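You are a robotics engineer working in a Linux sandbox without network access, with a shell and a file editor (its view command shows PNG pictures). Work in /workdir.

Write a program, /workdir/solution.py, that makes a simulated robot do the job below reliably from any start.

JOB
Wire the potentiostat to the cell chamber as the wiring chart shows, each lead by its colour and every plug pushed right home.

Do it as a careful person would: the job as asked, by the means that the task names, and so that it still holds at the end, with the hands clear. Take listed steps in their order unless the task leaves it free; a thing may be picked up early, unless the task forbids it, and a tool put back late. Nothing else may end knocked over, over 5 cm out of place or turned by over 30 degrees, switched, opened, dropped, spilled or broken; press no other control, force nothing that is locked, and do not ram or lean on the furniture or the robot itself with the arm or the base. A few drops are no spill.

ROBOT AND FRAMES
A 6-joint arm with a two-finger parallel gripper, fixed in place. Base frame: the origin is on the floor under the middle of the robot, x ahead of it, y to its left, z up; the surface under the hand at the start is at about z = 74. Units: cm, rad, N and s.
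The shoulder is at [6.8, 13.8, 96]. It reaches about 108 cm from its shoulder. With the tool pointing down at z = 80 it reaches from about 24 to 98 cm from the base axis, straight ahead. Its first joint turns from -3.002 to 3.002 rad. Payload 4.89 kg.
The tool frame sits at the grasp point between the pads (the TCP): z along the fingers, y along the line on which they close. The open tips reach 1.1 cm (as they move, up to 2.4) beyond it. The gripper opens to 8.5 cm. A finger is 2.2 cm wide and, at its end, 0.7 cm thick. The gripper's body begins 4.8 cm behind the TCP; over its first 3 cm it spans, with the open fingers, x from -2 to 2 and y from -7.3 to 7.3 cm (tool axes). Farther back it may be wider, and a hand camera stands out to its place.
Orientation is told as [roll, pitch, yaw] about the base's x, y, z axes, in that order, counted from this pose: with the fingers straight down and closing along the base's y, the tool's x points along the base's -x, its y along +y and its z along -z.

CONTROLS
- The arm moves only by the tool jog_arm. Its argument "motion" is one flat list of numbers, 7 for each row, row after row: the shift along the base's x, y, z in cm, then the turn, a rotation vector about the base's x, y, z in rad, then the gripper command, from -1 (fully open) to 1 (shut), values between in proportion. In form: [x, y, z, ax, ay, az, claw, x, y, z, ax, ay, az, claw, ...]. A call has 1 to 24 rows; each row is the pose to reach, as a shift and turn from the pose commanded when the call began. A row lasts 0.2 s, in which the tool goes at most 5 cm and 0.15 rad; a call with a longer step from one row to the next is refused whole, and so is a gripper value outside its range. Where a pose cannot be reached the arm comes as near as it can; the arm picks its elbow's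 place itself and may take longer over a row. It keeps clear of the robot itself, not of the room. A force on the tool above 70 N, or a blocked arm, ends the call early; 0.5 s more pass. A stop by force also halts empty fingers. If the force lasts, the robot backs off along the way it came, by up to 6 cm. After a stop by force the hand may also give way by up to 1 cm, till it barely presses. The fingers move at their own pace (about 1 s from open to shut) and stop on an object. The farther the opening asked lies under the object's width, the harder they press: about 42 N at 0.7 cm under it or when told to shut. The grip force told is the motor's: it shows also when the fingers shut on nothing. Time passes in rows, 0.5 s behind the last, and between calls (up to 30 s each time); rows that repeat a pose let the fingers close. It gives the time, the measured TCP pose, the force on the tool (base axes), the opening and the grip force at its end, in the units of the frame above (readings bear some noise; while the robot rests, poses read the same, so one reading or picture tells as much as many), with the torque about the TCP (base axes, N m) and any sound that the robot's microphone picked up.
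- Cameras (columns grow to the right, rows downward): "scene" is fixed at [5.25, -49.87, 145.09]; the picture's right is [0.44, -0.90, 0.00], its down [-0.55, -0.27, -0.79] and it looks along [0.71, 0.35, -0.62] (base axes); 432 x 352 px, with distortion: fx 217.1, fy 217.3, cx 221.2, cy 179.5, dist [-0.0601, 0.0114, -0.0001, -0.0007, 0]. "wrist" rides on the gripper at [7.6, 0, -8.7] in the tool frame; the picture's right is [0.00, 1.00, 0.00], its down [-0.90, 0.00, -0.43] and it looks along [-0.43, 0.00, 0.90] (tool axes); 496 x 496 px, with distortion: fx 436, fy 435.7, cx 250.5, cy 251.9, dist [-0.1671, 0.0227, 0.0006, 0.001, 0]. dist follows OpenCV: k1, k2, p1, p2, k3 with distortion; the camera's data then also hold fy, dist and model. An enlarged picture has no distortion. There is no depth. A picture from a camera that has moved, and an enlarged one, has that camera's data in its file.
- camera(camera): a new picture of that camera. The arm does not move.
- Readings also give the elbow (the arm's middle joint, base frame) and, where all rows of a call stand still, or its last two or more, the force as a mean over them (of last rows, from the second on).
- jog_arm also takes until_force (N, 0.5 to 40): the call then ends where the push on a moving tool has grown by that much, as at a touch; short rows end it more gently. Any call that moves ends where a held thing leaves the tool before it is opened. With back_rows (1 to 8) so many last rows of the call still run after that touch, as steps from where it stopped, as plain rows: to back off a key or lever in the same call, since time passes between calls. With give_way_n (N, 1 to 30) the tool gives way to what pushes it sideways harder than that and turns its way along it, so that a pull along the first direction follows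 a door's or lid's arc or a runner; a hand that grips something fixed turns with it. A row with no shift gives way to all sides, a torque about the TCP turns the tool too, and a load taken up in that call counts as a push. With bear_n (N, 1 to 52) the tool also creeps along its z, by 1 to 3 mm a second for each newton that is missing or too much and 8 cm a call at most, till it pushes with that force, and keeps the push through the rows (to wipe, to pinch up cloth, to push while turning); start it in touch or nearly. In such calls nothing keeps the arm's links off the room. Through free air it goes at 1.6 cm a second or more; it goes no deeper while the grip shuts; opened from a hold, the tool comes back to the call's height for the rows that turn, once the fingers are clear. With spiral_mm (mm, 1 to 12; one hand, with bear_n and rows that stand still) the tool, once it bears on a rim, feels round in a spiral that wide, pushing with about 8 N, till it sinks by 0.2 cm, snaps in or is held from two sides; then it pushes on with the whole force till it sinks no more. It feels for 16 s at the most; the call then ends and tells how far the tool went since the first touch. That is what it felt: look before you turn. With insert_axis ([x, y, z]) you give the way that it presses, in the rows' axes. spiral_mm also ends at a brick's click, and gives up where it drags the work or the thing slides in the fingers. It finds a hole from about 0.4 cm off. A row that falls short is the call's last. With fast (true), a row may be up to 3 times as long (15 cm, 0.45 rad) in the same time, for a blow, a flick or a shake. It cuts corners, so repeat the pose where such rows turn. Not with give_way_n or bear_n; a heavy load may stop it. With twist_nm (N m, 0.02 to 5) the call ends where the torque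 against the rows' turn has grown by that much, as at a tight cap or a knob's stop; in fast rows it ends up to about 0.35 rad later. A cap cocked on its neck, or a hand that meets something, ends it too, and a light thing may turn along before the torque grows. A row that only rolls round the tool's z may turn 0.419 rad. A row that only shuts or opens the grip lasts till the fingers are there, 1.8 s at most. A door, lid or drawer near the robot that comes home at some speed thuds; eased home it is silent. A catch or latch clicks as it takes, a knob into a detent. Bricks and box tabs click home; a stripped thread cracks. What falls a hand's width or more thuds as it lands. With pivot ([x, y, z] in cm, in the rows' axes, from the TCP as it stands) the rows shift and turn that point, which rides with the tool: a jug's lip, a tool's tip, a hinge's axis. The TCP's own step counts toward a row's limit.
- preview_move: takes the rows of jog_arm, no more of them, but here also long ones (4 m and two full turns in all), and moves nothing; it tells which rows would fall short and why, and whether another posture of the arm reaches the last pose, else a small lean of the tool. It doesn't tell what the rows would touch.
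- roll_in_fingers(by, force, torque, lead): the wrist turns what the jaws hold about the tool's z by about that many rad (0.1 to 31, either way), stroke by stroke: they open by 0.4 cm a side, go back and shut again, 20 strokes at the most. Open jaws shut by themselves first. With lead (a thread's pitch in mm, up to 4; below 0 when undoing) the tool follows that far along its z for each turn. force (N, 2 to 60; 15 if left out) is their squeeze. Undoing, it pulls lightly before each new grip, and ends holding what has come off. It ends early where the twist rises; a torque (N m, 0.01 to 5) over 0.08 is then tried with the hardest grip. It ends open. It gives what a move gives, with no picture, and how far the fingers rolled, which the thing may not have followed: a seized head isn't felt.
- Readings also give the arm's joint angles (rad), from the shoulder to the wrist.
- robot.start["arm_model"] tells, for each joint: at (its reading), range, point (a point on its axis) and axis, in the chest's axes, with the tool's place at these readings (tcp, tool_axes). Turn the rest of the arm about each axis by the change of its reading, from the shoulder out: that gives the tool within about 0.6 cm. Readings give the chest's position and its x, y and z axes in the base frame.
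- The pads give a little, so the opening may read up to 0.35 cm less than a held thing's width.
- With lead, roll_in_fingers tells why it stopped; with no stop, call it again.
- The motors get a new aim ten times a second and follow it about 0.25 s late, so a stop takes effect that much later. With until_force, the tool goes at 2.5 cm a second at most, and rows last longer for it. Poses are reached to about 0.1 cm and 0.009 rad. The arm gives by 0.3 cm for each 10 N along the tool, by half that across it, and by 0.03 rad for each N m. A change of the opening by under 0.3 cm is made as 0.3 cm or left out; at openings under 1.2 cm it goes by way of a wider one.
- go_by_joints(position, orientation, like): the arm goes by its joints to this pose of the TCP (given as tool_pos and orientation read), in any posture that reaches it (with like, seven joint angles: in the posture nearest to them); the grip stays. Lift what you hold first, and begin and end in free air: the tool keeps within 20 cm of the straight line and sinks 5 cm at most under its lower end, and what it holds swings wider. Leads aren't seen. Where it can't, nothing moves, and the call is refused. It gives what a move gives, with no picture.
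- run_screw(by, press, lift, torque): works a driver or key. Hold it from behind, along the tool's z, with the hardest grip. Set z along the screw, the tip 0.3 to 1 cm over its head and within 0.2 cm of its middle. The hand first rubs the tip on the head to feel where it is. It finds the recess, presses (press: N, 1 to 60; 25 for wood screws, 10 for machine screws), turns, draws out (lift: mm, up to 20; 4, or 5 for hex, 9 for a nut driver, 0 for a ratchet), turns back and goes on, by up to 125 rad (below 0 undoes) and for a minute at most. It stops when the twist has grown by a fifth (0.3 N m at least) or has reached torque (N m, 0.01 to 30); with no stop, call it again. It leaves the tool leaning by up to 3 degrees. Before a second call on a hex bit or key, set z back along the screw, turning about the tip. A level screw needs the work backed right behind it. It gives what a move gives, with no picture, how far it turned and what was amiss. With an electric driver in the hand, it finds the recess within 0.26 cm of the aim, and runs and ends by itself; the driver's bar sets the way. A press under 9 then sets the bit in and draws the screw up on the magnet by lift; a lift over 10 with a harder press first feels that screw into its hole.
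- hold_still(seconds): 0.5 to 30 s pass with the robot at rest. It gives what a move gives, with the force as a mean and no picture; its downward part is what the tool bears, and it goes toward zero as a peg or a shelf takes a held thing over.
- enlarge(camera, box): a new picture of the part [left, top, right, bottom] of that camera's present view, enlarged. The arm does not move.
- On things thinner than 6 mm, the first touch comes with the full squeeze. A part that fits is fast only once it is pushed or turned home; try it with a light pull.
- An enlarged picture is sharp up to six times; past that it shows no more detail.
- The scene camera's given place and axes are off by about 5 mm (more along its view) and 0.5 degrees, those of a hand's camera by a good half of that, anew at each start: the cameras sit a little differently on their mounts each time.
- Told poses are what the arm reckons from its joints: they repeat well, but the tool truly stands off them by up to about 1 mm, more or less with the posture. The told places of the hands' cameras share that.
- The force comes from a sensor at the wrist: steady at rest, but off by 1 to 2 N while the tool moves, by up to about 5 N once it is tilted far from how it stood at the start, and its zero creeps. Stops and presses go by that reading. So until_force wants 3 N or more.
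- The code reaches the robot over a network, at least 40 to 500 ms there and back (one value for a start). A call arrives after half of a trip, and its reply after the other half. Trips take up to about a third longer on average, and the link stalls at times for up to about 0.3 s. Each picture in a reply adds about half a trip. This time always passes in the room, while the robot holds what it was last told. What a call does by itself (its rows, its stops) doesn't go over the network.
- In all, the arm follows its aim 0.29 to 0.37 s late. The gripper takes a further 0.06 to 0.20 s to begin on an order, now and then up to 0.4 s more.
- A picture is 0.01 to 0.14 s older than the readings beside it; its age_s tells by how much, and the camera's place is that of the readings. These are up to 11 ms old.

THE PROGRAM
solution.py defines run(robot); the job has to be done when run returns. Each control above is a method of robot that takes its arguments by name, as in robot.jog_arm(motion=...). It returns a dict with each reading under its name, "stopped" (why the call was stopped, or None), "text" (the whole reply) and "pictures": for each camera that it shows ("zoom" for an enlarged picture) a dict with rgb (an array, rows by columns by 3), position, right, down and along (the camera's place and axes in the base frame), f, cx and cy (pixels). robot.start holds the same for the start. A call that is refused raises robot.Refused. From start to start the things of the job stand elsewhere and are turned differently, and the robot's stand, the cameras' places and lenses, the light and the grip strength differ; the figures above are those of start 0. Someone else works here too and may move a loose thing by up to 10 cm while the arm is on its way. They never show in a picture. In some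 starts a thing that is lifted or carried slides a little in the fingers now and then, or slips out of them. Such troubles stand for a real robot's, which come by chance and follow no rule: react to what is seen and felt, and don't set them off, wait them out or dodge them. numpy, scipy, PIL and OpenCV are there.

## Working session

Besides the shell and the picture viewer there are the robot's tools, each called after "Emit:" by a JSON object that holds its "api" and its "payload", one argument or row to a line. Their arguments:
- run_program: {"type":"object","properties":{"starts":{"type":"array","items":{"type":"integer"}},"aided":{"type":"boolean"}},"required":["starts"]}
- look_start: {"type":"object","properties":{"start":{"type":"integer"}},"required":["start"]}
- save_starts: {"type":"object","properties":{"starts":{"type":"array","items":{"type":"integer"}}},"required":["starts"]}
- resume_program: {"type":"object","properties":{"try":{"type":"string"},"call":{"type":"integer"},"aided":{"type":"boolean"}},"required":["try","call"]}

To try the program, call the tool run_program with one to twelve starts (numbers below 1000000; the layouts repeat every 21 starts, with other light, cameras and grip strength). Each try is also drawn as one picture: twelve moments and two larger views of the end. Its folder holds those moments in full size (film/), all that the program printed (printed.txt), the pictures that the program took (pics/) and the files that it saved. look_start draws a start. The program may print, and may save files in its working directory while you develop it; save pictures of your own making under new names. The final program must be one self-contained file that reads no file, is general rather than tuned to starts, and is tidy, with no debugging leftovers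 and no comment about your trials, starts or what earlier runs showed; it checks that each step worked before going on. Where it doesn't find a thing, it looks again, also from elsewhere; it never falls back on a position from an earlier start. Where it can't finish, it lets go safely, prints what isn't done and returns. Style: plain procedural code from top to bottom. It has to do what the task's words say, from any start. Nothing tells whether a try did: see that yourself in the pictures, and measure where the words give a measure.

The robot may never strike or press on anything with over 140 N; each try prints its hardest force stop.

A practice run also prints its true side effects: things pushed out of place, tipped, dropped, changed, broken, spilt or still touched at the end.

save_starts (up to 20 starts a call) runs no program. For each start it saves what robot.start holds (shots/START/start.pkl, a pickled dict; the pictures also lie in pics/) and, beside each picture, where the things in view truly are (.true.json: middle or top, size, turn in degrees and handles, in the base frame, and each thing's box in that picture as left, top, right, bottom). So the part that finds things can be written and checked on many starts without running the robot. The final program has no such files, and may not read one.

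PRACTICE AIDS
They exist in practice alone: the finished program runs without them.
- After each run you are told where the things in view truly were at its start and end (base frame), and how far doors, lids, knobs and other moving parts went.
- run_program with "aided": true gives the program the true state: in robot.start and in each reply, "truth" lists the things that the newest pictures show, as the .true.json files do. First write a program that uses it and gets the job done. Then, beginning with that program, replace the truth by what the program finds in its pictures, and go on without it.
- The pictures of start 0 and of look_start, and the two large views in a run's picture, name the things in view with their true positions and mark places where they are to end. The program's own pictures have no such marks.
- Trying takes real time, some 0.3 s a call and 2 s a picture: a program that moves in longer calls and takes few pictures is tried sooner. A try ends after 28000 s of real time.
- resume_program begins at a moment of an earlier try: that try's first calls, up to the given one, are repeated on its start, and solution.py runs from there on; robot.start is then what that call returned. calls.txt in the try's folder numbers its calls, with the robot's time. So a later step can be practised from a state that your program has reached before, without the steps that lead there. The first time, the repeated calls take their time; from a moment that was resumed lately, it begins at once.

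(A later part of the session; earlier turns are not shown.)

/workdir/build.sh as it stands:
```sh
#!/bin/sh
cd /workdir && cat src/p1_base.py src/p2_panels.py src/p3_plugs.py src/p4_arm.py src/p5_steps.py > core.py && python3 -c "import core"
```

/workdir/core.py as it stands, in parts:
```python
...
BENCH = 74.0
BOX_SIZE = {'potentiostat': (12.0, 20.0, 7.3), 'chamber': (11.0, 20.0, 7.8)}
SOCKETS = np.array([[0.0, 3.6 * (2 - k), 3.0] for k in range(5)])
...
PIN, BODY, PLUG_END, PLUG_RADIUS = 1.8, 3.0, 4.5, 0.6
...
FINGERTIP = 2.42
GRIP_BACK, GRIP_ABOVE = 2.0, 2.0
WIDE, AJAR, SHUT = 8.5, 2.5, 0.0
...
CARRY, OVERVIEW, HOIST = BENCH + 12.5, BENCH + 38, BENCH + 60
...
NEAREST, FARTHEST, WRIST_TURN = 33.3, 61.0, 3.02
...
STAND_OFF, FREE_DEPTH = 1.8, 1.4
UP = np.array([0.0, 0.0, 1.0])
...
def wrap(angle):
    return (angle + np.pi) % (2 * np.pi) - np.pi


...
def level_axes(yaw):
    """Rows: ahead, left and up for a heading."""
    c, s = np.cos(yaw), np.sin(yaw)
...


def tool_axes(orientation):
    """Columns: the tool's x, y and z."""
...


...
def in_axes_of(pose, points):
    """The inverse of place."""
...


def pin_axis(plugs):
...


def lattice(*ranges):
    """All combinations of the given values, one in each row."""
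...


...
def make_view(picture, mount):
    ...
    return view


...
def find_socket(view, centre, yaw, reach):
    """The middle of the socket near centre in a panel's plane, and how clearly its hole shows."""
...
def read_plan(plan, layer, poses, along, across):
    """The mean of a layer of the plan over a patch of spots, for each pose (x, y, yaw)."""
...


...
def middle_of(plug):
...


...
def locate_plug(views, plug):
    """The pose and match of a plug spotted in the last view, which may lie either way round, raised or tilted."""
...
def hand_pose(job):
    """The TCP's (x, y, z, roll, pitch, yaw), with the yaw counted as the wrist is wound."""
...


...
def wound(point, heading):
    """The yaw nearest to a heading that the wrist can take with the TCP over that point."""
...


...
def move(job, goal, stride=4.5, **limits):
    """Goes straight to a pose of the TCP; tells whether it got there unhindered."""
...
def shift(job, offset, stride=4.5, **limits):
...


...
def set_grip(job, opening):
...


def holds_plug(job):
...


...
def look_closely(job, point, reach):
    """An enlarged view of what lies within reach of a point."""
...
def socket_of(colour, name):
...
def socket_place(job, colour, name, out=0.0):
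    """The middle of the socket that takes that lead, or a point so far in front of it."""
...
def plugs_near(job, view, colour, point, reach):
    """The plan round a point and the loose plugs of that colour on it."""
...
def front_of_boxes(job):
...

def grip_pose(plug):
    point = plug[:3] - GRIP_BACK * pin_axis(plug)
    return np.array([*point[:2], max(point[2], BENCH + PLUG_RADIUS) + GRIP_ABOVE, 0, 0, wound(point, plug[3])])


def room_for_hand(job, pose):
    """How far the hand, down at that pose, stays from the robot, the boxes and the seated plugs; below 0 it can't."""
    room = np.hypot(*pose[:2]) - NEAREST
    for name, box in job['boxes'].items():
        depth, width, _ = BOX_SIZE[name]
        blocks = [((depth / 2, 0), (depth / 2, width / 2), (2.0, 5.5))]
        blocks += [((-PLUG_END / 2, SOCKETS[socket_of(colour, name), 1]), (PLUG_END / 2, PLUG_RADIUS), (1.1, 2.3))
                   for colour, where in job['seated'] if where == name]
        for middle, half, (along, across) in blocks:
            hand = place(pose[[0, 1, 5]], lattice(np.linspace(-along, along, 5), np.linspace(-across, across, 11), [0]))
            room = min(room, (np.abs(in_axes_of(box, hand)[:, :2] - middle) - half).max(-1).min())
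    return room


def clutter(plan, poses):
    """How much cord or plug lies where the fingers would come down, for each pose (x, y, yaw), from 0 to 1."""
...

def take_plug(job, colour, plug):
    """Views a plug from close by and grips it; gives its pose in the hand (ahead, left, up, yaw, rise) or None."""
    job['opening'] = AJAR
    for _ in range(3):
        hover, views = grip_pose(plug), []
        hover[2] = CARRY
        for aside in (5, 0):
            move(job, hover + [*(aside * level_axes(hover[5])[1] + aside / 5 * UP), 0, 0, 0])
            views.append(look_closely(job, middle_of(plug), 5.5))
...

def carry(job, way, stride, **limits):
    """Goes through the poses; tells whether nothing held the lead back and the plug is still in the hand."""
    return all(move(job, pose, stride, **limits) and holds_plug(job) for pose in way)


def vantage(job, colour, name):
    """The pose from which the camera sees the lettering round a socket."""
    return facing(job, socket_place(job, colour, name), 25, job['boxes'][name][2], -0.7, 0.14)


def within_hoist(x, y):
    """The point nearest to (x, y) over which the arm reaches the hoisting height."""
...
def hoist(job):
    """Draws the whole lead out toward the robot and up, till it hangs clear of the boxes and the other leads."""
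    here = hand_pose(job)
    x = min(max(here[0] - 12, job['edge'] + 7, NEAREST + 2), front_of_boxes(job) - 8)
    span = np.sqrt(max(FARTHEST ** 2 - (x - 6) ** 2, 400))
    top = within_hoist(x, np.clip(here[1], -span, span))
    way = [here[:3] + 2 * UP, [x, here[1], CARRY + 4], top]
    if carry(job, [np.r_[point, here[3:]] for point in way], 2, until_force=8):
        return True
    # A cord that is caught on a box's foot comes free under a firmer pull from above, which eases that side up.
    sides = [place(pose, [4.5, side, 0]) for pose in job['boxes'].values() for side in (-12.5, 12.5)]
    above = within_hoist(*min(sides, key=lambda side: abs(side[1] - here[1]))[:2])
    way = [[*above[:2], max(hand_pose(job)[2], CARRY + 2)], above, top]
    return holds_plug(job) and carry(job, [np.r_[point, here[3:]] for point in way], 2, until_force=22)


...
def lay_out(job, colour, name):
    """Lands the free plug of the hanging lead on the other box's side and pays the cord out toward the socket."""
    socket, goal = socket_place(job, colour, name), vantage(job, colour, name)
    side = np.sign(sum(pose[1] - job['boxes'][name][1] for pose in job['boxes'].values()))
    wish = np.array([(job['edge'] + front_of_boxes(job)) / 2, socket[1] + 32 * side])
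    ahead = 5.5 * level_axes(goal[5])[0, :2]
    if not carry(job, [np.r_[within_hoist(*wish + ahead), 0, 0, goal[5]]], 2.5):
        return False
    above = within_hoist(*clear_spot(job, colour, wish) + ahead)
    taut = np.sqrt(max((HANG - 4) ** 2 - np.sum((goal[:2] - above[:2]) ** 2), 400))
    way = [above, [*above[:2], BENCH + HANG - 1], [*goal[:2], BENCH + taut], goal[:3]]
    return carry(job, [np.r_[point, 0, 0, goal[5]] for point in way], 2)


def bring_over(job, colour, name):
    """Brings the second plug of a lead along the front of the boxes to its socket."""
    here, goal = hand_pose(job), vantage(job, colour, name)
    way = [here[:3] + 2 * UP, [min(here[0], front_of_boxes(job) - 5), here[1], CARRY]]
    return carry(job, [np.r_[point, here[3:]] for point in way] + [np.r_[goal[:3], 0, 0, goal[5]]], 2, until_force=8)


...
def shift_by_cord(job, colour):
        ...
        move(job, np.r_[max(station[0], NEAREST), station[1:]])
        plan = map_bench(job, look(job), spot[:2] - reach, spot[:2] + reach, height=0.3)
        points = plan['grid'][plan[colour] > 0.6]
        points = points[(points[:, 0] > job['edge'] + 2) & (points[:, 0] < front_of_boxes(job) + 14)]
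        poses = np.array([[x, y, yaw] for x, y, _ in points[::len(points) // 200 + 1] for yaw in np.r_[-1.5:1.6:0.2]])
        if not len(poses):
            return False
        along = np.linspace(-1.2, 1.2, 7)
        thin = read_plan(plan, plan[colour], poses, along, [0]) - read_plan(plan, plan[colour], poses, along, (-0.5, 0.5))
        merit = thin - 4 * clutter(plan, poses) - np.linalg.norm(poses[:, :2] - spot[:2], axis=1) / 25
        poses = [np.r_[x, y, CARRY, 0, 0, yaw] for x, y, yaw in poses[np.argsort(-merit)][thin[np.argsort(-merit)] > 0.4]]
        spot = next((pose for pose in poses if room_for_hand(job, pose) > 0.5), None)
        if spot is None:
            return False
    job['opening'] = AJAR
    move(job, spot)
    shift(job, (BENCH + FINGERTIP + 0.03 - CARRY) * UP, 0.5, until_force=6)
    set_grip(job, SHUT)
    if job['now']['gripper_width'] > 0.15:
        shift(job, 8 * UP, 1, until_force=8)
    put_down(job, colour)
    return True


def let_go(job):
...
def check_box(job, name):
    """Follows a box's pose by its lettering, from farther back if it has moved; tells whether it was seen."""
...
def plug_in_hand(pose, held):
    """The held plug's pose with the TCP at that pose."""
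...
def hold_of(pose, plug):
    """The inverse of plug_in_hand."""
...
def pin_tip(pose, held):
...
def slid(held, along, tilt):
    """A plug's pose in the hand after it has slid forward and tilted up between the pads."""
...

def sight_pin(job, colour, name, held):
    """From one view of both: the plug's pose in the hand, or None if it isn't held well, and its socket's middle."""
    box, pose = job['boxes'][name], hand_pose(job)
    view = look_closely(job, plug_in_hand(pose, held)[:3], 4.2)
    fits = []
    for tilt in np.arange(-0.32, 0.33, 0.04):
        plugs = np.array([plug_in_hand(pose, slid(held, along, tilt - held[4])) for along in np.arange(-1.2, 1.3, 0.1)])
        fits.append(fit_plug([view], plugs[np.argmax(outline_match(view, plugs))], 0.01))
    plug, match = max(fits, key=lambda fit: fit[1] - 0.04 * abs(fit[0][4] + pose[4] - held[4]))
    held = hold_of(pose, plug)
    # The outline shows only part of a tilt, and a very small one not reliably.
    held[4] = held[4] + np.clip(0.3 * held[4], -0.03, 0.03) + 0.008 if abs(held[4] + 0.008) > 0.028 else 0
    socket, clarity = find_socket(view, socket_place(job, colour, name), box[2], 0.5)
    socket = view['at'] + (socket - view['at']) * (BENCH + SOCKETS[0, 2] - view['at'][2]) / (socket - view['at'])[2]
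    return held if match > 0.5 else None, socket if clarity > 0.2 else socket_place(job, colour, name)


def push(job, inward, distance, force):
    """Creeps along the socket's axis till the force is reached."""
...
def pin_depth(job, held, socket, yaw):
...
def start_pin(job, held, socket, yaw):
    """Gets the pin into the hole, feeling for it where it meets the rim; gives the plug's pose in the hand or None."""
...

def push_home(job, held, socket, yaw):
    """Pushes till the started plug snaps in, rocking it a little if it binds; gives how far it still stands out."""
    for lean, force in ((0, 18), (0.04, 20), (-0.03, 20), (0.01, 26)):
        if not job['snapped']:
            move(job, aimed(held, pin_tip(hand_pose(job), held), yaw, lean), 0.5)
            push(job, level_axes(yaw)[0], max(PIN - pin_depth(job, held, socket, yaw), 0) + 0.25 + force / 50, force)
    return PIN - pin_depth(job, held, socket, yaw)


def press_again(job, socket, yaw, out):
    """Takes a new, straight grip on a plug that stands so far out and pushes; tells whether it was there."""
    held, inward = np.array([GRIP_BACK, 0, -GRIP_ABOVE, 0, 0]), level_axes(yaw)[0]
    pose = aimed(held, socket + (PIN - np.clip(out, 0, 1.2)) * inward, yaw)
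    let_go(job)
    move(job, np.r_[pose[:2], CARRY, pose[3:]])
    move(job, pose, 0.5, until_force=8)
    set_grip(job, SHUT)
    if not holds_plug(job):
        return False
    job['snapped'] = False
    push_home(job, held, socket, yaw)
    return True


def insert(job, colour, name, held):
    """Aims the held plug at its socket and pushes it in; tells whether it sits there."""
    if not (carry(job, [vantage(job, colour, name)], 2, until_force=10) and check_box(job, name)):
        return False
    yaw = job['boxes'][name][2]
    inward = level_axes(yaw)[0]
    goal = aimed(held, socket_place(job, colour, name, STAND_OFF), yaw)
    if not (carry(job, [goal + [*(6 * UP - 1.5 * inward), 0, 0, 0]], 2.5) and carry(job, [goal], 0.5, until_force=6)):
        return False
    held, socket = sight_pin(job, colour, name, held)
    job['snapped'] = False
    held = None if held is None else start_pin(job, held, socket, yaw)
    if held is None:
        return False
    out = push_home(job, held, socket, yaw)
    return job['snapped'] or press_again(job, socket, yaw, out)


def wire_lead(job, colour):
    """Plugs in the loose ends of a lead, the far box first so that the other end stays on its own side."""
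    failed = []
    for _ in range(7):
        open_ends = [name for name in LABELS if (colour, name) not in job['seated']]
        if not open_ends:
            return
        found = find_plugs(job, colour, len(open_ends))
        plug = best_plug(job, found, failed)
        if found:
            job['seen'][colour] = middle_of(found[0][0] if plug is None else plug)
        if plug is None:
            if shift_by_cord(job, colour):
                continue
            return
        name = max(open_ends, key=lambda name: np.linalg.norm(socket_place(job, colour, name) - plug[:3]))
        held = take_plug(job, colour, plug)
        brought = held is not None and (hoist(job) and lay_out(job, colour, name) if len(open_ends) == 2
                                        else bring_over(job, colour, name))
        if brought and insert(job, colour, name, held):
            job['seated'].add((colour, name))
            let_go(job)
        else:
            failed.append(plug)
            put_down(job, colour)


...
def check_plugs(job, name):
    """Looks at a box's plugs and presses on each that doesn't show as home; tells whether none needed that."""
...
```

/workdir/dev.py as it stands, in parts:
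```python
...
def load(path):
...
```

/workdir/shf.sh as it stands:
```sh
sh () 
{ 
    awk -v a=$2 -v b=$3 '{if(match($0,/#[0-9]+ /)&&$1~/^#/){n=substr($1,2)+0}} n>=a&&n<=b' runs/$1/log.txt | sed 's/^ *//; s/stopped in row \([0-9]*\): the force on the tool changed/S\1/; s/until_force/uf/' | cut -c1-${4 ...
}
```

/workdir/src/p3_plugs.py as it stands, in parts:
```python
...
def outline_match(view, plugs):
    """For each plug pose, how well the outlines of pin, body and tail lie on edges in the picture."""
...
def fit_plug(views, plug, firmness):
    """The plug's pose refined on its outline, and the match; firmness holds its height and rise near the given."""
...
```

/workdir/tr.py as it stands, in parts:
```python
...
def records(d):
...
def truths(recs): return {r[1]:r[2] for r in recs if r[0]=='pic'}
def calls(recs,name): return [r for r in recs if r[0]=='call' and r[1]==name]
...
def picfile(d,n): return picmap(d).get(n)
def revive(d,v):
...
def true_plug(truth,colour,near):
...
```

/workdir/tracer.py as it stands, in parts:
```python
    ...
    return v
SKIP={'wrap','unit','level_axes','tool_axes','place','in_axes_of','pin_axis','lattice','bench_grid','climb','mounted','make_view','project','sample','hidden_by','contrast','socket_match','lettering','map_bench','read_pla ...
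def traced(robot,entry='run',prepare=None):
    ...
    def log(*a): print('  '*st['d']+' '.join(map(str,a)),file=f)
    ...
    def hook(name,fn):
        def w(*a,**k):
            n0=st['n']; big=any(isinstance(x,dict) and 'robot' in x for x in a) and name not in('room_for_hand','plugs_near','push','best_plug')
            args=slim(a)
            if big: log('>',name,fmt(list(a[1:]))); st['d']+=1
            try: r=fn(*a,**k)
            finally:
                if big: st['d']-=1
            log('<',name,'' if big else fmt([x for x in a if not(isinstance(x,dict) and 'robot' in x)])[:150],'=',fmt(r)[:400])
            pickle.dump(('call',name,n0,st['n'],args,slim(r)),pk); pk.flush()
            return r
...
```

View /workdir/tmp/a.png

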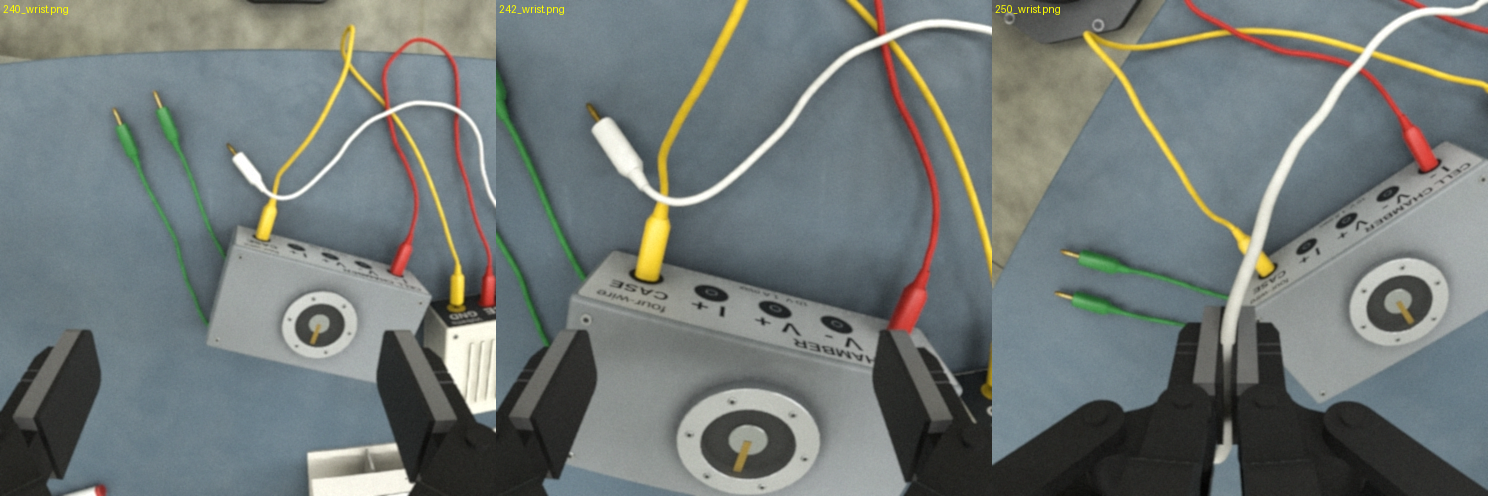

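```bash
cd /workdir && grep -h "HEARD snap" runs/01[0-3]*/log.txt | grep -o "{.*}" | sort | uniq -c; grep -h "HEARD" runs/01[0-3]*/log.txt | sed 's/.*HEARD//' | sort | uniq -c; python3 - <<'EOF'
import tr,glob,numpy as np,core
cl=[];rows=[]
for d in glob.glob('runs/01[13]*'):
    recs=tr.records(d); T=tr.truths(recs); fs=tr.calls(recs,'find_socket'); fits=tr.calls(recs,'fit_plug')
    for s in tr.calls(recs,'sight_pin'):
        f=[x for x in fs if s[2]<x[2]<=s[3]][0]; cl.append((round(float(f[5][1]),2),round(float(np.linalg.norm(f[5][0]-f[4][1])),2),d[5:],s[3],s[4][1],s[4][2]))
cl.sort(); print(len(cl)); print(*cl[:8],sep='\n'); print(sorted(c[1] for c in cl)[-8:])
EOF
. ./shf.sh; sh 013_start5 73 97 150 | grep "^#"
```

```text
     13 {'until_force': '16'}
     67 {'until_force': '18'}
      4 {'until_force': '20'}
     15 {'until_force': '24'}
      3 {'until_force': '25'}
    102  snap
77
(0.18, 0.07, '013_start18', 146, 'red', 'potentiostat')
(0.63, 0.04, '013_start5', 47, 'yellow', 'chamber')
(0.64, 0.04, '011_start5', 126, 'yellow', 'chamber')
(0.8, 0.05, '013_start5', 125, 'red', 'chamber')
(0.8, 0.06, '013_start5', 287, 'blue', 'chamber')
(0.8, 0.06, '013_start5', 479, 'white', 'chamber')
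(0.8, 0.1, '011_start5', 196, 'red', 'chamber')
(0.81, 0.04, '013_start8', 195, 'red', 'chamber')
[0.09, 0.09, 0.09, 0.09, 0.09, 0.1, 0.1, 0.11]
#73 t150 3 {'uf': '9'} [61.36, 13.05, 79.16] [0.005, 0.054, 0.066] F[-0.3, 0.3, -0.7] w1.24
#74 t151 1 {'uf': '9'} [61.37, 13.05, 79.17] [-0.003, 0.052, 0.058] F[-0.6, -0.6, -0.7] w1.24
#75 t155 24 {'uf': '9'} [62.94, 13.18, 79.07] [-0.003, 0.049, 0.058] F[3.2, -0.1, -2.5] w1.24 STOP S18 by as much as was asked; the commanded pose now
#76 t156 1  [62.95, 13.15, 79.1] [-0.004, 0.06, 0.067] F[4.2, 0.0, -3.9] w1.24
#77 t158 13 {'uf': '18'} [63.08, 13.13, 79.09] [-0.003, 0.068, 0.066] F[2.6, -0.8, -2.8] w1.24 STOP S10 by as much as was asked; the commanded pose no
#78 t159 1  [63.11, 13.12, 79.14] [0.003, 0.086, 0.066] F[0.9, -0.4, -5.7] w1.24
#79 t162 12 {'uf': '20'} [63.54, 13.01, 79.09] [-0.003, 0.094, 0.063] F[2.6, -2.7, -6.1] w1.24 STOP S11 by as much as was asked; the commanded pose no
#80 t163 1  [63.36, 12.99, 78.86] [0.004, 0.023, 0.061] F[2.0, -2.2, -5.2] w1.24
#81 t166 8 {'uf': '20'} [63.68, 13.02, 78.92] [0.003, 0.035, 0.063] F[-13.1, -3.8, -2.8] w1.24
#82 t166 1  [63.77, 13.02, 78.99] [-0.005, 0.065, 0.066] F[-11.5, -4.9, -3.0] w1.24
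#83 t169 8 {'uf': '26'} [64.3, 12.93, 78.91] [-0.007, 0.073, 0.07] F[-18.6, -8.6, -1.5] w1.24
#84 t170 1  [64.29, 12.92, 78.91] [-0.009, 0.071, 0.072] F[-0.6, 0.3, 0.1] w2.52
#85 t172 2  [64.93, 13.19, 86.79] [0.004, 0.054, 0.065] F[-0.4, -0.4, -0.6] w2.52
#86 t172 1  [63.56, 13.14, 86.45] [0.0, -0.005, 0.065] F[0.0, 0.0, -0.2] w2.52
#87 t176 15 {'uf': '8'} [63.59, 13.2, 79.01] [0.0, -0.004, 0.065] F[0.1, -0.1, 0.4] w2.52
#88 t178 1  [63.62, 12.88, 79.04] [-0.009, -0.004, 0.063] F[-0.6, -8.4, 0.2] w1.24
#89 t179 1  [63.62, 12.85, 79.04] [0.0, 0.0, 0.067] F[-2.3, -8.4, 0.7] w1.24
#90 t181 7 {'uf': '18'} [63.65, 12.87, 79.01] [-0.005, 0.007, 0.066] F[-1.4, -4.7, 0.2] w1.24 STOP S7 by as much as was asked; the commanded pose now 
#91 t182 1  [63.67, 12.86, 79.09] [0.002, 0.026, 0.065] F[-1.4, -8.4, -1.4] w1.24
#92 t184 7 {'uf': '20'} [63.72, 12.86, 79.09] [0.002, 0.044, 0.065] F[-18.7, -10.2, 3.6] w1.24
#93 t185 1  [63.7, 12.87, 78.95] [0.002, -0.03, 0.063] F[-16.1, -11.9, 5.5] w1.24
#94 t187 7 {'uf': '20'} [64.24, 12.97, 78.88] [0.002, -0.033, 0.068] F[-19.6, -9.7, 5.6] w1.24
#95 t188 1  [64.41, 13.0, 78.93] [0.0, 0.0, 0.065] F[-16.3, -9.0, 1.6] w1.24
#96 t190 8 {'uf': '26'} [65.1, 13.09, 78.9] [0.002, 0.005, 0.072] F[-17.2, -7.7, 1.2] w1.28
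#97 t192 1  [65.09, 13.07, 78.9] [0.001, 0.005, 0.068] F[-0.5, -0.3, -0.3] w2.44
```

```bash
cd /workdir && cat > tmp/evtilt.py <<'EOF'
import sys; sys.path.insert(0,'/workdir')
import numpy as np,tr,core,glob,pickle
from scipy.spatial.transform import Rotation
R=[]
for d in sorted(glob.glob('runs/01[13]*')):
    recs=tr.records(d); T=tr.truths(recs); fits=tr.calls(recs,'fit_plug')
    for s in tr.calls(recs,'sight_pin'):
        F=[x for x in fits if s[2]<x[2]<=s[3]]; v=tr.revive(d,F[0][4][0][0]); held=s[4][3]
        pose=np.r_[v['tcp'],Rotation.from_matrix(v['tool']*[-1,1,-1]).as_euler('xyz')]
        out=[]
        for tilt in np.arange(-0.16,0.161,0.02)+round(held[4]/0.02)*0.02:
            plugs=np.array([core.plug_in_hand(pose,core.slid(held,a,tilt-held[4])) for a in np.arange(-0.6,0.7,0.1)])
            p,m=core.fit_plug([v],plugs[np.argmax(core.outline_match(v,plugs))],0.01)
            out.append((p[4]+pose[4],m,p[2]))
        out=np.array(out); t=tr.true_plug(T[v['n']],s[4][1],p)
        if t: R.append((d,s[4][1],held[4],np.radians(t['tilt']-90)+pose[4],out,t['centre'][2]))
pickle.dump(R,open('tmp/tilt.pkl','wb'))
EOF
python3 tmp/evtilt.py; cat > tmp/evtilt2.py <<'EOF'
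import pickle,numpy as np
R=[r for r in pickle.load(open('/workdir/tmp/tilt.pkl','rb')) if abs(r[2])<0.01 and abs(r[3])<0.12]
tru=np.array([r[3] for r in R]); print(len(R),'true mean/std',tru.mean().round(3),tru.std().round(3))
for T in (0.001,0.003,0.006,0.012,0.02):
    est=[]
    for r in R:
        o=r[4]; w=np.exp((o[:,1]-o[:,1].max())/T); est.append((w*o[:,0]).sum()/w.sum())
    est=np.array(est); k,b=np.polyfit(est,tru,1); res=tru-k*est-b
    print(T,'k %.2f b %+.3f res std %.3f max %.3f'%(k,b,res.std(),np.abs(res).max()),'ident: %.3f %.3f'%((tru-est).std(),np.abs(tru-est).max()))
    if T==0.006:
        for c in('yellow','red','white','blue','green'): print(c,[(round(float(e),3),round(float(t),3)) for e,t,r in zip(est,tru,R) if r[1]==c])
EOF
python3 tmp/evtilt2.py
```

```text
68 true mean/std 0.01 0.024
0.001 k 0.91 b +0.001 res std 0.014 max 0.055 ident: 0.014 0.051
0.003 k 0.94 b +0.000 res std 0.013 max 0.050 ident: 0.013 0.048
0.006 k 0.93 b +0.000 res std 0.013 max 0.049 ident: 0.013 0.046
yellow [(0.036, 0.065), (0.002, -0.001), (0.077, 0.082), (0.01, 0.008), (-0.006, -0.004), (0.01, -0.007), (-0.002, 0.012), (0.014, 0.01), (0.014, -0.003), (0.015, -0.007), (-0.001, 0.008), (0.026, 0.015), (-0.011, 0.0), (0.05, 0.033)]
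red [(-0.01, -0.002), (-0.016, -0.007), (0.031, 0.028), (0.004, -0.007), (0.007, 0.008), (0.009, 0.007), (-0.003, 0.007), (0.008, -0.007), (0.013, -0.002), (0.019, 0.01), (0.021, 0.014), (-0.004, 0.008), (0.004, -0.007), (0.003, -0.003)]
white [(0.012, -0.004), (-0.019, -0.026), (-0.003, -0.002), (-0.019, -0.022), (0.005, 0.01), (-0.004, -0.005), (0.076, 0.045), (0.013, -0.007), (0.048, 0.032), (0.004, -0.002), (0.005, 0.009)]
blue [(-0.012, -0.002), (0.004, 0.008), (0.05, 0.096), (0.007, 0.013), (0.013, 0.01), (-0.0, 0.006), (-0.004, 0.008), (-0.011, -0.002), (0.029, 0.033), (-0.001, -0.007), (-0.007, -0.007), (0.004, -0.007), (0.022, 0.032), (0.004, 0.008), (-0.055, -0.04), (0.031, 0.049)]
green [(-0.005, 0.01), (-0.011, 0.003), (0.022, 0.028), (0.008, -0.007), (-0.007, -0.009), (0.062, 0.08), (0.009, -0.002), (0.015, -0.005), (0.013, 0.012), (0.024, 0.015), (-0.005, -0.007), (0.032, 0.045), (0.003, -0.005)]
0.012 k 0.93 b +0.001 res std 0.013 max 0.046 ident: 0.013 0.043
0.02 k 0.93 b +0.001 res std 0.014 max 0.047 ident: 0.014 0.045
```

```bash
cd /workdir && python3 - <<'EOF'
s=open('src/p5_steps.py').read()
def swap(name,new,end=None):
    global s
    i=s.index('def '+name+'('); j=s.index('\n\n\n',i)
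    s=s[:i]+new.strip('\n')+s[j:]
swap('grip_pose','''
def grip_pose(plug):
    """The pose of the TCP with the fingers square on a plug's body, as far as the hand can lean."""
    point = plug[:3] - GRIP_BACK * pin_axis(plug)
    point[2] = max(point[2], BENCH + PLUG_RADIUS)
    orientation = [0, -np.clip(plug[4] + 0.02, -0.6, 0.4) * (abs(plug[4]) > 0.09), wound(point, plug[3])]
    return np.r_[point - GRIP_ABOVE * tool_axes(orientation)[:, 2], orientation]
''')
swap('room_for_hand','''
def room_for_hand(job, pose):
    """How far the hand, down at that pose, stays from the robot, the boxes and the seated plugs; below 0 it can't."""
    room = np.hypot(*pose[:2]) - NEAREST
    for name, box in job['boxes'].items():
        depth, width, _ = BOX_SIZE[name]
        blocks = [((depth / 2, 0), (depth / 2, width / 2), (2.0, 5.5, 5.0))]
        blocks += [((-PLUG_END / 2, SOCKETS[socket_of(colour, name), 1]), (PLUG_END / 2, PLUG_RADIUS), (1.1, 2.3, 0))
                   for colour, where in job['seated'] if where == name]
        for middle, half, (along, across, above) in blocks:
            section = lattice(np.linspace(-along, along, 5), np.linspace(-across, across, 11), [0, -above])
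            hand = pose[:3] + section @ tool_axes(pose[3:]).T
            room = min(room, (np.abs(in_axes_of(box, hand)[:, :2] - middle) - half).max(-1).min())
    return room
''')
swap('take_plug','''
def view_plug(job, colour, plug):
    """Views a plug from two places close above it; gives the plan round it and its true pose, or None if it's gone."""
    for _ in range(3):
        hover, views = grip_pose(plug) * [1, 1, 0, 0, 0, 1] + [0, 0, CARRY, 0, 0, 0], []
        for aside in (5, 0):
            move(job, hover + [*(aside * level_axes(hover[5])[1] + aside / 5 * UP), 0, 0, 0])
            views.append(look_closely(job, middle_of(plug), 5.5))
        plan, spotted = plugs_near(job, views[-1], colour, middle_of(plug), 6)
        spotted.sort(key=lambda entry: np.linalg.norm(middle_of(entry[1]) - middle_of(plug)))
        fits = ((match, *locate_plug(views, guess)) for match, guess in spotted if match > 0.6)
        before, plug = plug, next((fit for match, fit, outline in fits if outline > max(0.45, 1.25 - match)), None)
        if plug is None or (np.linalg.norm(plug[:2] - before[:2]) < 1.5 and abs(wrap(plug[3] - before[3])) < 0.3):
            break
    if plug is not None and plug[2] < BENCH + PLUG_RADIUS + 0.25 and abs(plug[4]) < 0.06:
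        plug, _ = fit_plug(views, np.r_[plug[:2], BENCH + PLUG_RADIUS, plug[3], 0], 0.03)
    return plan, plug


def take_plug(job, colour, plug):
    """Grips a plug; gives its pose in the hand (ahead, left, up, yaw, rise), or None if it isn't held square."""
    job['opening'] = AJAR
    plan, plug = view_plug(job, colour, plug)
    if plug is None or room_for_hand(job, grip_pose(plug)) < 0:
        return None
    pose = grip_pose(plug)
    clearance = 0.4 if clutter(plan, pose[[0, 1, 5]]) > 0.04 else 0.18
    pose[2] = max(pose[2], BENCH + FINGERTIP * np.cos(pose[4]) + 1.1 * abs(np.sin(pose[4])) + clearance)
    move(job, np.r_[pose[:2], CARRY - 1.5, pose[3:]])
    if not move(job, pose, 0.5, until_force=8) and hand_pose(job)[2] > pose[2] + 0.3:
        return None
    set_grip(job, SHUT)
    if not holds_plug(job):
        set_grip(job, AJAR)
        return None
    ahead, _, up, _, rise = hold_of(hand_pose(job), plug)
    return np.array([ahead, 0, up - 0.08, 0, rise]) if abs(rise) < 0.2 else None
''')
swap('aimed','''
def aimed(held, point, yaw):
    """The pose of the TCP that puts the held plug's tip at a point, with the pin level."""
    pose = np.array([0, 0, 0, 0, held[4] - 0.004, yaw])
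    return np.r_[point - pin_tip(pose, held), pose[3:]]
''')
swap('sight_pin','''
def sight_pin(job, colour, name, held):
    """From one view of both: the plug's pose in the hand and its socket's middle, or None if either is amiss."""
    pose = hand_pose(job)
    view = look_closely(job, plug_in_hand(pose, held)[:3], 4.2)
    fits = []
    for tilt in np.arange(-0.32, 0.33, 0.02):
        plugs = np.array([plug_in_hand(pose, slid(held, along, tilt)) for along in np.arange(-1.2, 1.3, 0.1)])
        plug, match = fit_plug([view], plugs[np.argmax(outline_match(view, plugs))], 0.01)
        fits.append([*hold_of(pose, plug), match - 0.04 * abs(tilt)])
    holds, matches = np.array(fits)[:, :5], np.array(fits)[:, 5]
    alike = np.abs(holds - holds[np.argmax(matches)]).max(1) < 0.25
    held = np.average(holds, 0, alike * np.exp((matches - matches.max()) / 0.006))
    socket, clarity = find_socket(view, socket_place(job, colour, name), job['boxes'][name][2], 0.5)
    socket = view['at'] + (socket - view['at']) * (BENCH + SOCKETS[0, 2] - view['at'][2]) / (socket - view['at'])[2]
    return (held, socket) if matches.max() > 0.5 and clarity > 0.35 and -0.35 < held[4] < 0.26 else None
''')
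swap('push_home','''
def push_home(job, held, socket, yaw):
    """Pushes on the started plug till it snaps in, and no farther than that should take."""
    if not job['snapped']:
        move(job, aimed(held, pin_tip(hand_pose(job), held), yaw), 0.5)
        push(job, level_axes(yaw)[0], max(PIN - pin_depth(job, held, socket, yaw), 0) + 0.6, 18)
''')
swap('press_again','''
def press_again(job, socket, yaw, out):
    """Takes a new, straight grip on a plug that stands so far out and pushes; tells whether it was there."""
    held, inward = np.array([GRIP_BACK, 0, -GRIP_ABOVE, 0, 0]), level_axes(yaw)[0]
    pose = aimed(held, socket + (PIN - np.clip(out, 0, 1.2)) * inward, yaw)
    job['opening'] = AJAR
    move(job, np.r_[pose[:2], CARRY, pose[3:]])
    move(job, pose, 0.5, until_force=8)
    set_grip(job, SHUT)
    if not holds_plug(job):
        return False
    job['snapped'] = False
    push_home(job, held, socket, yaw)
    if not job['snapped'] and out > 0.27:
        # A box that slides away under a slow push stands up to a brisk one.
        shift(job, -0.5 * inward, 0.5)
        shift(job, 1.3 * inward, 1.5)
    return True
''')
swap('insert','''
def insert(job, colour, name, held):
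    """Aims the held plug at its socket and pushes it in; tells whether its pin is in there."""
    if not (carry(job, [vantage(job, colour, name)], 2, until_force=10) and check_box(job, name)):
        return False
    yaw = job['boxes'][name][2]
    goal = aimed(held, socket_place(job, colour, name, STAND_OFF), yaw)
    above = goal + [*(6 * UP - 1.5 * level_axes(yaw)[0]), 0, 0, 0]
    if not (carry(job, [above], 2.5) and carry(job, [goal], 0.5, until_force=6)):
        return False
    sighting = sight_pin(job, colour, name, held)
    job['snapped'] = False
    held = None if sighting is None else start_pin(job, *sighting, yaw)
    if held is None:
        return False
    push_home(job, held, sighting[1], yaw)
    return True
''')
s=s.replace("""            job['seated'].add((colour, name))
            let_go(job)
""","""            job['seated'].add((colour, name))
            let_go(job)
            if not job['snapped']:
                check_plugs(job, name)
""")
s=s.replace("""    shift(job, (BENCH + FINGERTIP + 0.03 - CARRY) * UP, 0.5, until_force=6)
    set_grip(job, SHUT)
    if job['now']['gripper_width'] > 0.15:
        shift(job, 8 * UP, 1, until_force=8)
""","""    shift(job, (BENCH + FINGERTIP - 0.08 - CARRY) * UP, 0.6, until_force=6)
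    set_grip(job, SHUT)
    if job['now']['gripper_width'] > 0.15 and shift(job, 10 * UP, 1, until_force=8):
        move(job, [*hand_pose(job)[:5], np.copysign(np.pi / 2, spot[5])], until_force=8)
""")
s=s.replace("""        thin = read_plan(plan, plan[colour], poses, along, [0]) - read_plan(plan, plan[colour], poses, along, (-0.5, 0.5))
        merit = thin - 4 * clutter(plan, poses) - np.linalg.norm(poses[:, :2] - spot[:2], axis=1) / 25
        poses = [np.r_[x, y, CARRY, 0, 0, yaw] for x, y, yaw in poses[np.argsort(-merit)][thin[np.argsort(-merit)] > 0.4]]
""","""        thin = np.subtract(*[read_plan(plan, plan[colour], poses, along, across) for across in ([0], (-0.5, 0.5))])
        order = np.argsort(4 * clutter(plan, poses) + np.linalg.norm(poses[:, :2] - spot[:2], axis=1) / 25 - thin)
        poses = [np.r_[x, y, CARRY, 0, 0, yaw] for x, y, yaw in poses[order][thin[order] > 0.4]]
""")
open('src/p5_steps.py','w').write(s)
EOF
./build.sh; awk 'length>120{print FILENAME": "FNR": "length}' core.py; grep -n "here\[3:\]" core.py
```

```text
442:                  tool_axes(here[3:] + way[3:] * part) @ tool_axes(here[3:]).T).as_rotvec()]
765:    if carry(job, [np.r_[point, here[3:]] for point in way], 2, until_force=8):
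771:    return holds_plug(job) and carry(job, [np.r_[point, here[3:]] for point in way], 2, until_force=22)
804:    return carry(job, [np.r_[point, here[3:]] for point in way] + [np.r_[goal[:3], 0, 0, goal[5]]], 2, until_force=8)
```

```bash
cd /workdir && python3 - <<'EOF'
s=open('src/p5_steps.py').read()
def swap(name,new):
    global s
    i=s.index('def '+name+'('); j=s.index('\n\n\n',i)
    s=s[:i]+new.strip('\n')+s[j:]
swap('carry','''
def carry(job, way, stride, **limits):
    """Goes through the poses; tells whether nothing held the lead back and the plug is still in the hand."""
    return all(move(job, pose, stride, **limits) and holds_plug(job) for pose in way)


def upright(points, yaw):
    """Poses of the TCP at these points with the fingers straight down."""
    return [np.r_[point, 0, 0, yaw] for point in points]
''')
s=s.replace("""    way = [here[:3] + 2 * UP, [x, here[1], CARRY + 4], top]
    if carry(job, [np.r_[point, here[3:]] for point in way], 2, until_force=8):
""","""    if carry(job, [here + [*2 * UP, 0, 0, 0]] + upright([[x, here[1], CARRY + 4], top], here[5]), 2, until_force=8):
""")
s=s.replace("carry(job, [np.r_[point, here[3:]] for point in way], 2, until_force=22)","carry(job, upright(way, here[5]), 2, until_force=22)")
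s=s.replace("carry(job, [np.r_[within_hoist(*wish + ahead), 0, 0, goal[5]]], 2.5)","carry(job, upright([within_hoist(*wish + ahead)], goal[5]), 2.5)")
s=s.replace("carry(job, [np.r_[point, 0, 0, goal[5]] for point in way], 2)","carry(job, upright(way, goal[5]), 2)")
s=s.replace("""    way = [here[:3] + 2 * UP, [min(here[0], front_of_boxes(job) - 5), here[1], CARRY]]
    return carry(job, [np.r_[point, here[3:]] for point in way] + [np.r_[goal[:3], 0, 0, goal[5]]], 2, until_force=8)
""","""    way = [here + [*2 * UP, 0, 0, 0]] + upright([[min(here[0], front_of_boxes(job) - 5), here[1], CARRY]], here[5])
    return carry(job, way + upright([goal[:3]], goal[5]), 2, until_force=8)
""")
open('src/p5_steps.py','w').write(s)
t=open('tracer.py').read().replace("'let_go'}","'let_go','upright'}")
t=t.replace("log('<',name,","(name!='fit_plug') and log('<',name,")
open('tracer.py','w').write(t)
EOF
./build.sh; awk 'length>120{print FILENAME": "FNR": "length}' core.py; python3 -m pyflakes core.py 2>&1 | head
cat > tmp/mock.py <<'EOF'
import sys; sys.path.insert(0,'/workdir')
import numpy as np,tr,core,pickle,time
from dev import load
from scipy.spatial.transform import Rotation
d='runs/013_start5'; recs=tr.records(d)
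c=[x for x in tr.calls(recs,'take_plug') if x[3]==199][0]; job=dict(c[4][0])
v=tr.revive(d,[x for x in tr.calls(recs,'plugs_in_close_view') if x[3]==199][0][4][1]); a=core.make_view(load(tr.picfile(d,197)),job['mount'])
seq=[a,v]*3; pose=[None]
core.look_closely=lambda *x:seq.pop(0)
def mv(job,g,*a,**k): pose[0]=np.array(g,float); print('move',np.round(g,2)); return True
core.move=mv; core.hand_pose=lambda j:pose[0].copy(); core.set_grip=lambda *a:None; core.holds_plug=lambda j:True
print(core.take_plug(job,'white',c[4][2]))
T=tr.truths(recs); fits=tr.calls(recs,'fit_plug')
for s in tr.calls(recs,'sight_pin')[:4]:
    F=[x for x in fits if s[2]<x[2]<=s[3]]; v=tr.revive(d,F[0][4][0][0]); seq=[v]
    pose[0]=np.r_[v['tcp'],Rotation.from_matrix(v['tool']*[-1,1,-1]).as_euler('xyz')]
    t0=time.time(); print(core.sight_pin(*s[4]),s[5][0],time.time()-t0)
EOF
python3 tmp/mock.py; cat solution.py
```

```text
python3.13: No module named pyflakes
move [ 56.32 -13.36  87.5    0.     0.    -2.56]
move [53.56 -9.19 86.5   0.    0.   -2.56]
move [52.44 -9.85 85.    0.    0.44 -2.42]
move [52.44 -9.85 77.7   0.    0.44 -2.42]
[ 1.99960001  0.         -2.11999733  0.         -0.02      ]
(array([ 2.07652499e+00, -2.93497890e-02, -2.05384000e+00,  6.32307032e-05,
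       -1.28987998e-03]), array([59.53286235, -8.11066585, 77.        ])) [ 2.076935   -0.0293209  -2.05315539  0.          0.        ] 2.1064937114715576
(array([ 2.12280262, -0.03894244, -1.99832207,  0.00412298,  0.02433383]), array([65.60717128, 13.30480098, 77.        ])) [ 2.16981795 -0.04011752 -2.04229561  0.005       0.06      ] 1.8917033672332764
(array([ 2.18849671, -0.02451581, -2.14629501,  0.0034635 , -0.00402617]), array([63.42692322,  5.74682879, 77.        ])) [ 2.20540035 -0.02315597 -2.16636325  0.005       0.        ] 1.9549777507781982
(array([ 2.08769273e+00, -4.40406078e-02, -2.20025642e+00,  2.84716307e-12,
        3.34832601e-03]), array([67.09932181, 16.81101805, 77.        ])) [ 2.08069183 -0.04370278 -2.19676103  0.          0.        ] 1.8071966171264648
import sys; sys.path.insert(0,'/workdir')
from tracer import traced
def run(robot): traced(robot)
```

Emit:
{"api": "run_program", "payload": {
  "starts": [37,38,25,40],
  "aided": true
}}

```text
start 37: the program ran to its end; ended at 742 s after 321 calls; force stops 0; side effects: none; picture: runs/014_start37/film.png
truly, at the start (base frame, cm): yellow lead middle [72.3, 53.2, 74.2]; blue lead middle [58.5, 55.5, 74.3]; red lead middle [54.3, 43.0, 74.2]; red plug middle [40.2, 36.9, 74.6], turned -75.0 degrees; white lead middle [57.1, -4.0, 74.2]; white plug middle [43.1, 1.9, 74.6], turned -78.0 degrees; white plug middle [44.0, -2.4, 74.6], turned -78.0 degrees; green lead middle [56.6, -13.1, 74.2]; green plug middle [41.0, -14.1, 74.6], turned -65.0 degrees; green plug middle [42.9, -18.1, 74.6], turned -65.0 degrees; cell chamber middle [60.8, 6.1, 77.9], turned -113.0 degrees; potentiostat middle [68.5, 30.5, 77.6], turned -82.0 degrees; wiring chart middle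 [86.2, 19.9, 90.2], turned -91.0 degrees
truly, at the end (base frame, cm): yellow lead middle [44.3, 15.6, 74.9]; yellow plug middle [52.2, 1.9, 77.0], turned 67.0 degrees; yellow plug middle [62.8, 22.4, 77.0], turned 98.0 degrees; blue lead middle [44.5, 22.3, 75.3]; blue plug middle [55.0, 8.5, 77.0], turned 67.0 degrees; blue plug middle [61.2, 33.1, 77.0], turned 98.0 degrees; red lead middle [49.8, 21.6, 75.5]; red plug middle [62.3, 26.0, 77.0], turned -82.0 degrees; red plug middle [57.8, 15.2, 77.0], turned 67.0 degrees; white lead middle [47.0, 26.9, 75.0]; white plug middle [56.4, 11.9, 77.0], turned 67.0 degrees; white plug middle [61.7, 29.5, 77.0], turned 98.0 degrees; green lead middle [45.0, 24.2, 76.0]; green plug middle [53.6, 5.2, 77.0], turned 62.0 degrees; cell chamber middle [60.8, 6.1, 77.9], turned -113.0 degrees; potentiostat middle [68.5, 30.5, 77.6], turned -82.0 degrees
Done: all ten plugs are home.

start 38: the program ran to its end; ended at 2150 s after 980 calls; force stops 0; side effects: none; picture: runs/014_start38/film.png
truly, at the start (base frame, cm): yellow lead middle [71.1, 67.8, 74.2]; yellow plug middle [56.3, 72.0, 74.6], turned -97.0 degrees; yellow plug middle [55.7, 67.6, 74.6], turned -97.0 degrees; blue lead middle [56.0, 53.7, 74.2]; blue plug middle [42.9, 61.7, 74.6], turned -114.0 degrees; blue plug middle [41.2, 57.7, 74.6], turned -114.0 degrees; red lead middle [64.6, 43.6, 74.2]; red plug middle [49.5, 46.8, 74.6], turned -94.0 degrees; red plug middle [49.2, 42.4, 74.6], turned -94.0 degrees; white lead middle [68.4, 3.6, 74.2]; white plug middle [53.1, 4.1, 74.6], turned -84.0 degrees; white plug middle [53.5, -0.3, 74.6], turned -84.0 degrees; green lead middle [61.8, -14.2, 74.2]; green plug middle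 [48.3, -21.5, 74.6], turned -54.0 degrees; green plug middle [50.9, -25.0, 74.6], turned -54.0 degrees
truly, at the end (base frame, cm): yellow lead middle [48.7, 10.4, 75.4]; yellow plug middle [58.6, 2.9, 77.0], turned 83.0 degrees; yellow plug middle [63.0, 22.4, 77.0], turned -39.0 degrees; blue lead middle [43.7, 16.6, 76.1]; blue plug middle [51.9, 31.5, 77.0], turned -40.0 degrees; blue plug middle [59.3, 10.1, 77.0], turned 84.0 degrees; red lead middle [55.5, 17.0, 76.6]; red plug middle [57.5, 26.9, 77.0], turned 140.0 degrees; red plug middle [60.1, 17.2, 77.0], turned -96.0 degrees; white lead middle [51.7, 15.2, 76.1]; white plug middle [54.7, 29.2, 77.0], turned 140.0 degrees; white plug middle [59.7, 13.6, 77.0], turned -96.0 degrees; green lead middle [40.4, 12.9, 75.1]; green plug middle [39.0, 33.3, 74.6], turned -1.0 degrees; green plug middle [59.0, 6.5, 77.0], turned -99.0 degrees; cell chamber middle [65.6, 9.4, 77.9], turned -96.0 degrees
Not plugged in: yellow at the potentiostat, green at the potentiostat
Not every plug was seen to be right home at: chamber

start 25: the program ran to its end; ended at 853 s after 367 calls; force stops 0; side effects: none; picture: runs/014_start25/film.png
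truly, at the start (base frame, cm): yellow lead middle [60.5, 60.8, 74.2]; yellow plug middle [47.3, 68.6, 74.6], turned -112.0 degrees; yellow plug middle [45.6, 64.6, 74.6], turned -112.0 degrees; blue lead middle [48.7, 54.0, 74.2]; blue plug middle [35.2, 60.8, 74.6], turned -104.0 degrees; blue plug middle [33.5, 56.8, 74.6], turned -107.0 degrees; red lead middle [48.7, 48.5, 74.4]; red plug middle [33.4, 50.1, 74.6], turned -87.0 degrees; red plug middle [33.7, 45.5, 74.6], turned -83.0 degrees; white lead middle [47.1, -6.7, 74.2]; white plug middle [32.4, -2.4, 74.6], turned -98.0 degrees; white plug middle [31.8, -6.7, 74.6], turned -98.0 degrees; green lead middle [62.5, -27.6, 74.2]; green plug middle [48.9, -20.5, 74.6], turned -126.0 degrees; cell chamber middle [53.2, 6.0, 77.9], turned -107.0 degrees; potentiostat middle [54.6, 30.9, 77.6], turned -84.0 degrees
truly, at the end (base frame, cm): yellow lead middle [32.8, 12.7, 76.0]; yellow plug middle [45.1, 0.9, 77.0], turned 73.0 degrees; yellow plug middle [48.4, 23.0, 77.0], turned -84.0 degrees; blue lead middle [33.8, 20.3, 76.1]; blue plug middle [47.2, 7.8, 77.0], turned 73.0 degrees; blue plug middle [47.5, 33.8, 77.0], turned -84.0 degrees; red lead middle [34.1, 20.5, 75.1]; red plug middle [49.3, 14.7, 77.0], turned 73.0 degrees; red plug middle [48.2, 26.6, 77.0], turned 96.0 degrees; white lead middle [33.8, 21.3, 75.3]; white plug middle [47.9, 30.2, 77.0], turned 96.0 degrees; white plug middle [48.2, 11.3, 77.0], turned -107.0 degrees; green lead middle [34.3, 22.0, 75.5]; green plug middle [46.2, 4.4, 77.0], turned 73.0 degrees; green plug middle [47.1, 37.4, 77.0], turned 96.0 degrees; cell chamber middle [53.2, 6.0, 77.9], turned -107.0 degrees
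Done: all ten plugs are home.

start 40: the program ran to its end; ended at 751 s after 321 calls; force stops 0; side effects: none; picture: runs/014_start40/film.png
truly, at the start (base frame, cm): yellow lead middle [62.7, 58.1, 74.3]; blue lead middle [63.3, 57.3, 74.4]; red lead middle [52.9, 27.8, 74.2]; red plug middle [38.2, 32.4, 74.6], turned -99.0 degrees; red plug middle [37.5, 28.1, 74.6], turned -99.0 degrees; white lead middle [46.0, -12.6, 74.2]; white plug middle [30.9, -9.8, 74.6], turned -92.0 degrees; white plug middle [30.7, -14.2, 74.6], turned -92.0 degrees; green lead middle [50.0, -28.1, 74.2]; green plug middle [38.1, -18.4, 74.6], turned -121.0 degrees; green plug middle [35.8, -22.1, 74.6], turned -121.0 degrees; cell chamber middle [59.9, 3.6, 77.9], turned -92.0 degrees; potentiostat middle [61.6, 26.8, 77.6], turned -78.0 degrees; wiring chart middle [84.9, 21.4, 90.2], turned -86.0 degrees
truly, at the end (base frame, cm): yellow lead middle [40.9, 7.0, 75.5]; yellow plug middle [53.4, -3.4, 77.0], turned 88.0 degrees; yellow plug middle [56.4, 18.4, 77.0], turned -78.0 degrees; blue lead middle [40.7, 16.2, 75.6]; blue plug middle [54.3, 29.0, 77.0], turned -78.0 degrees; blue plug middle [53.6, 3.8, 77.0], turned 88.0 degrees; red lead middle [40.1, 14.9, 75.0]; red plug middle [53.8, 11.0, 77.0], turned 88.0 degrees; red plug middle [55.7, 21.9, 77.0], turned 102.0 degrees; white lead middle [40.3, 18.3, 75.8]; white plug middle [53.7, 7.4, 77.0], turned -92.0 degrees; white plug middle [55.0, 25.4, 77.0], turned 102.0 degrees; green lead middle [42.8, 15.3, 75.9]; green plug middle [53.5, 0.2, 77.0], turned 89.0 degrees; cell chamber middle [59.9, 3.6, 77.9], turned -92.0 degrees; potentiostat middle [61.6, 26.8, 77.6], turned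 -78.0 degrees
Done: all ten plugs are home.
```

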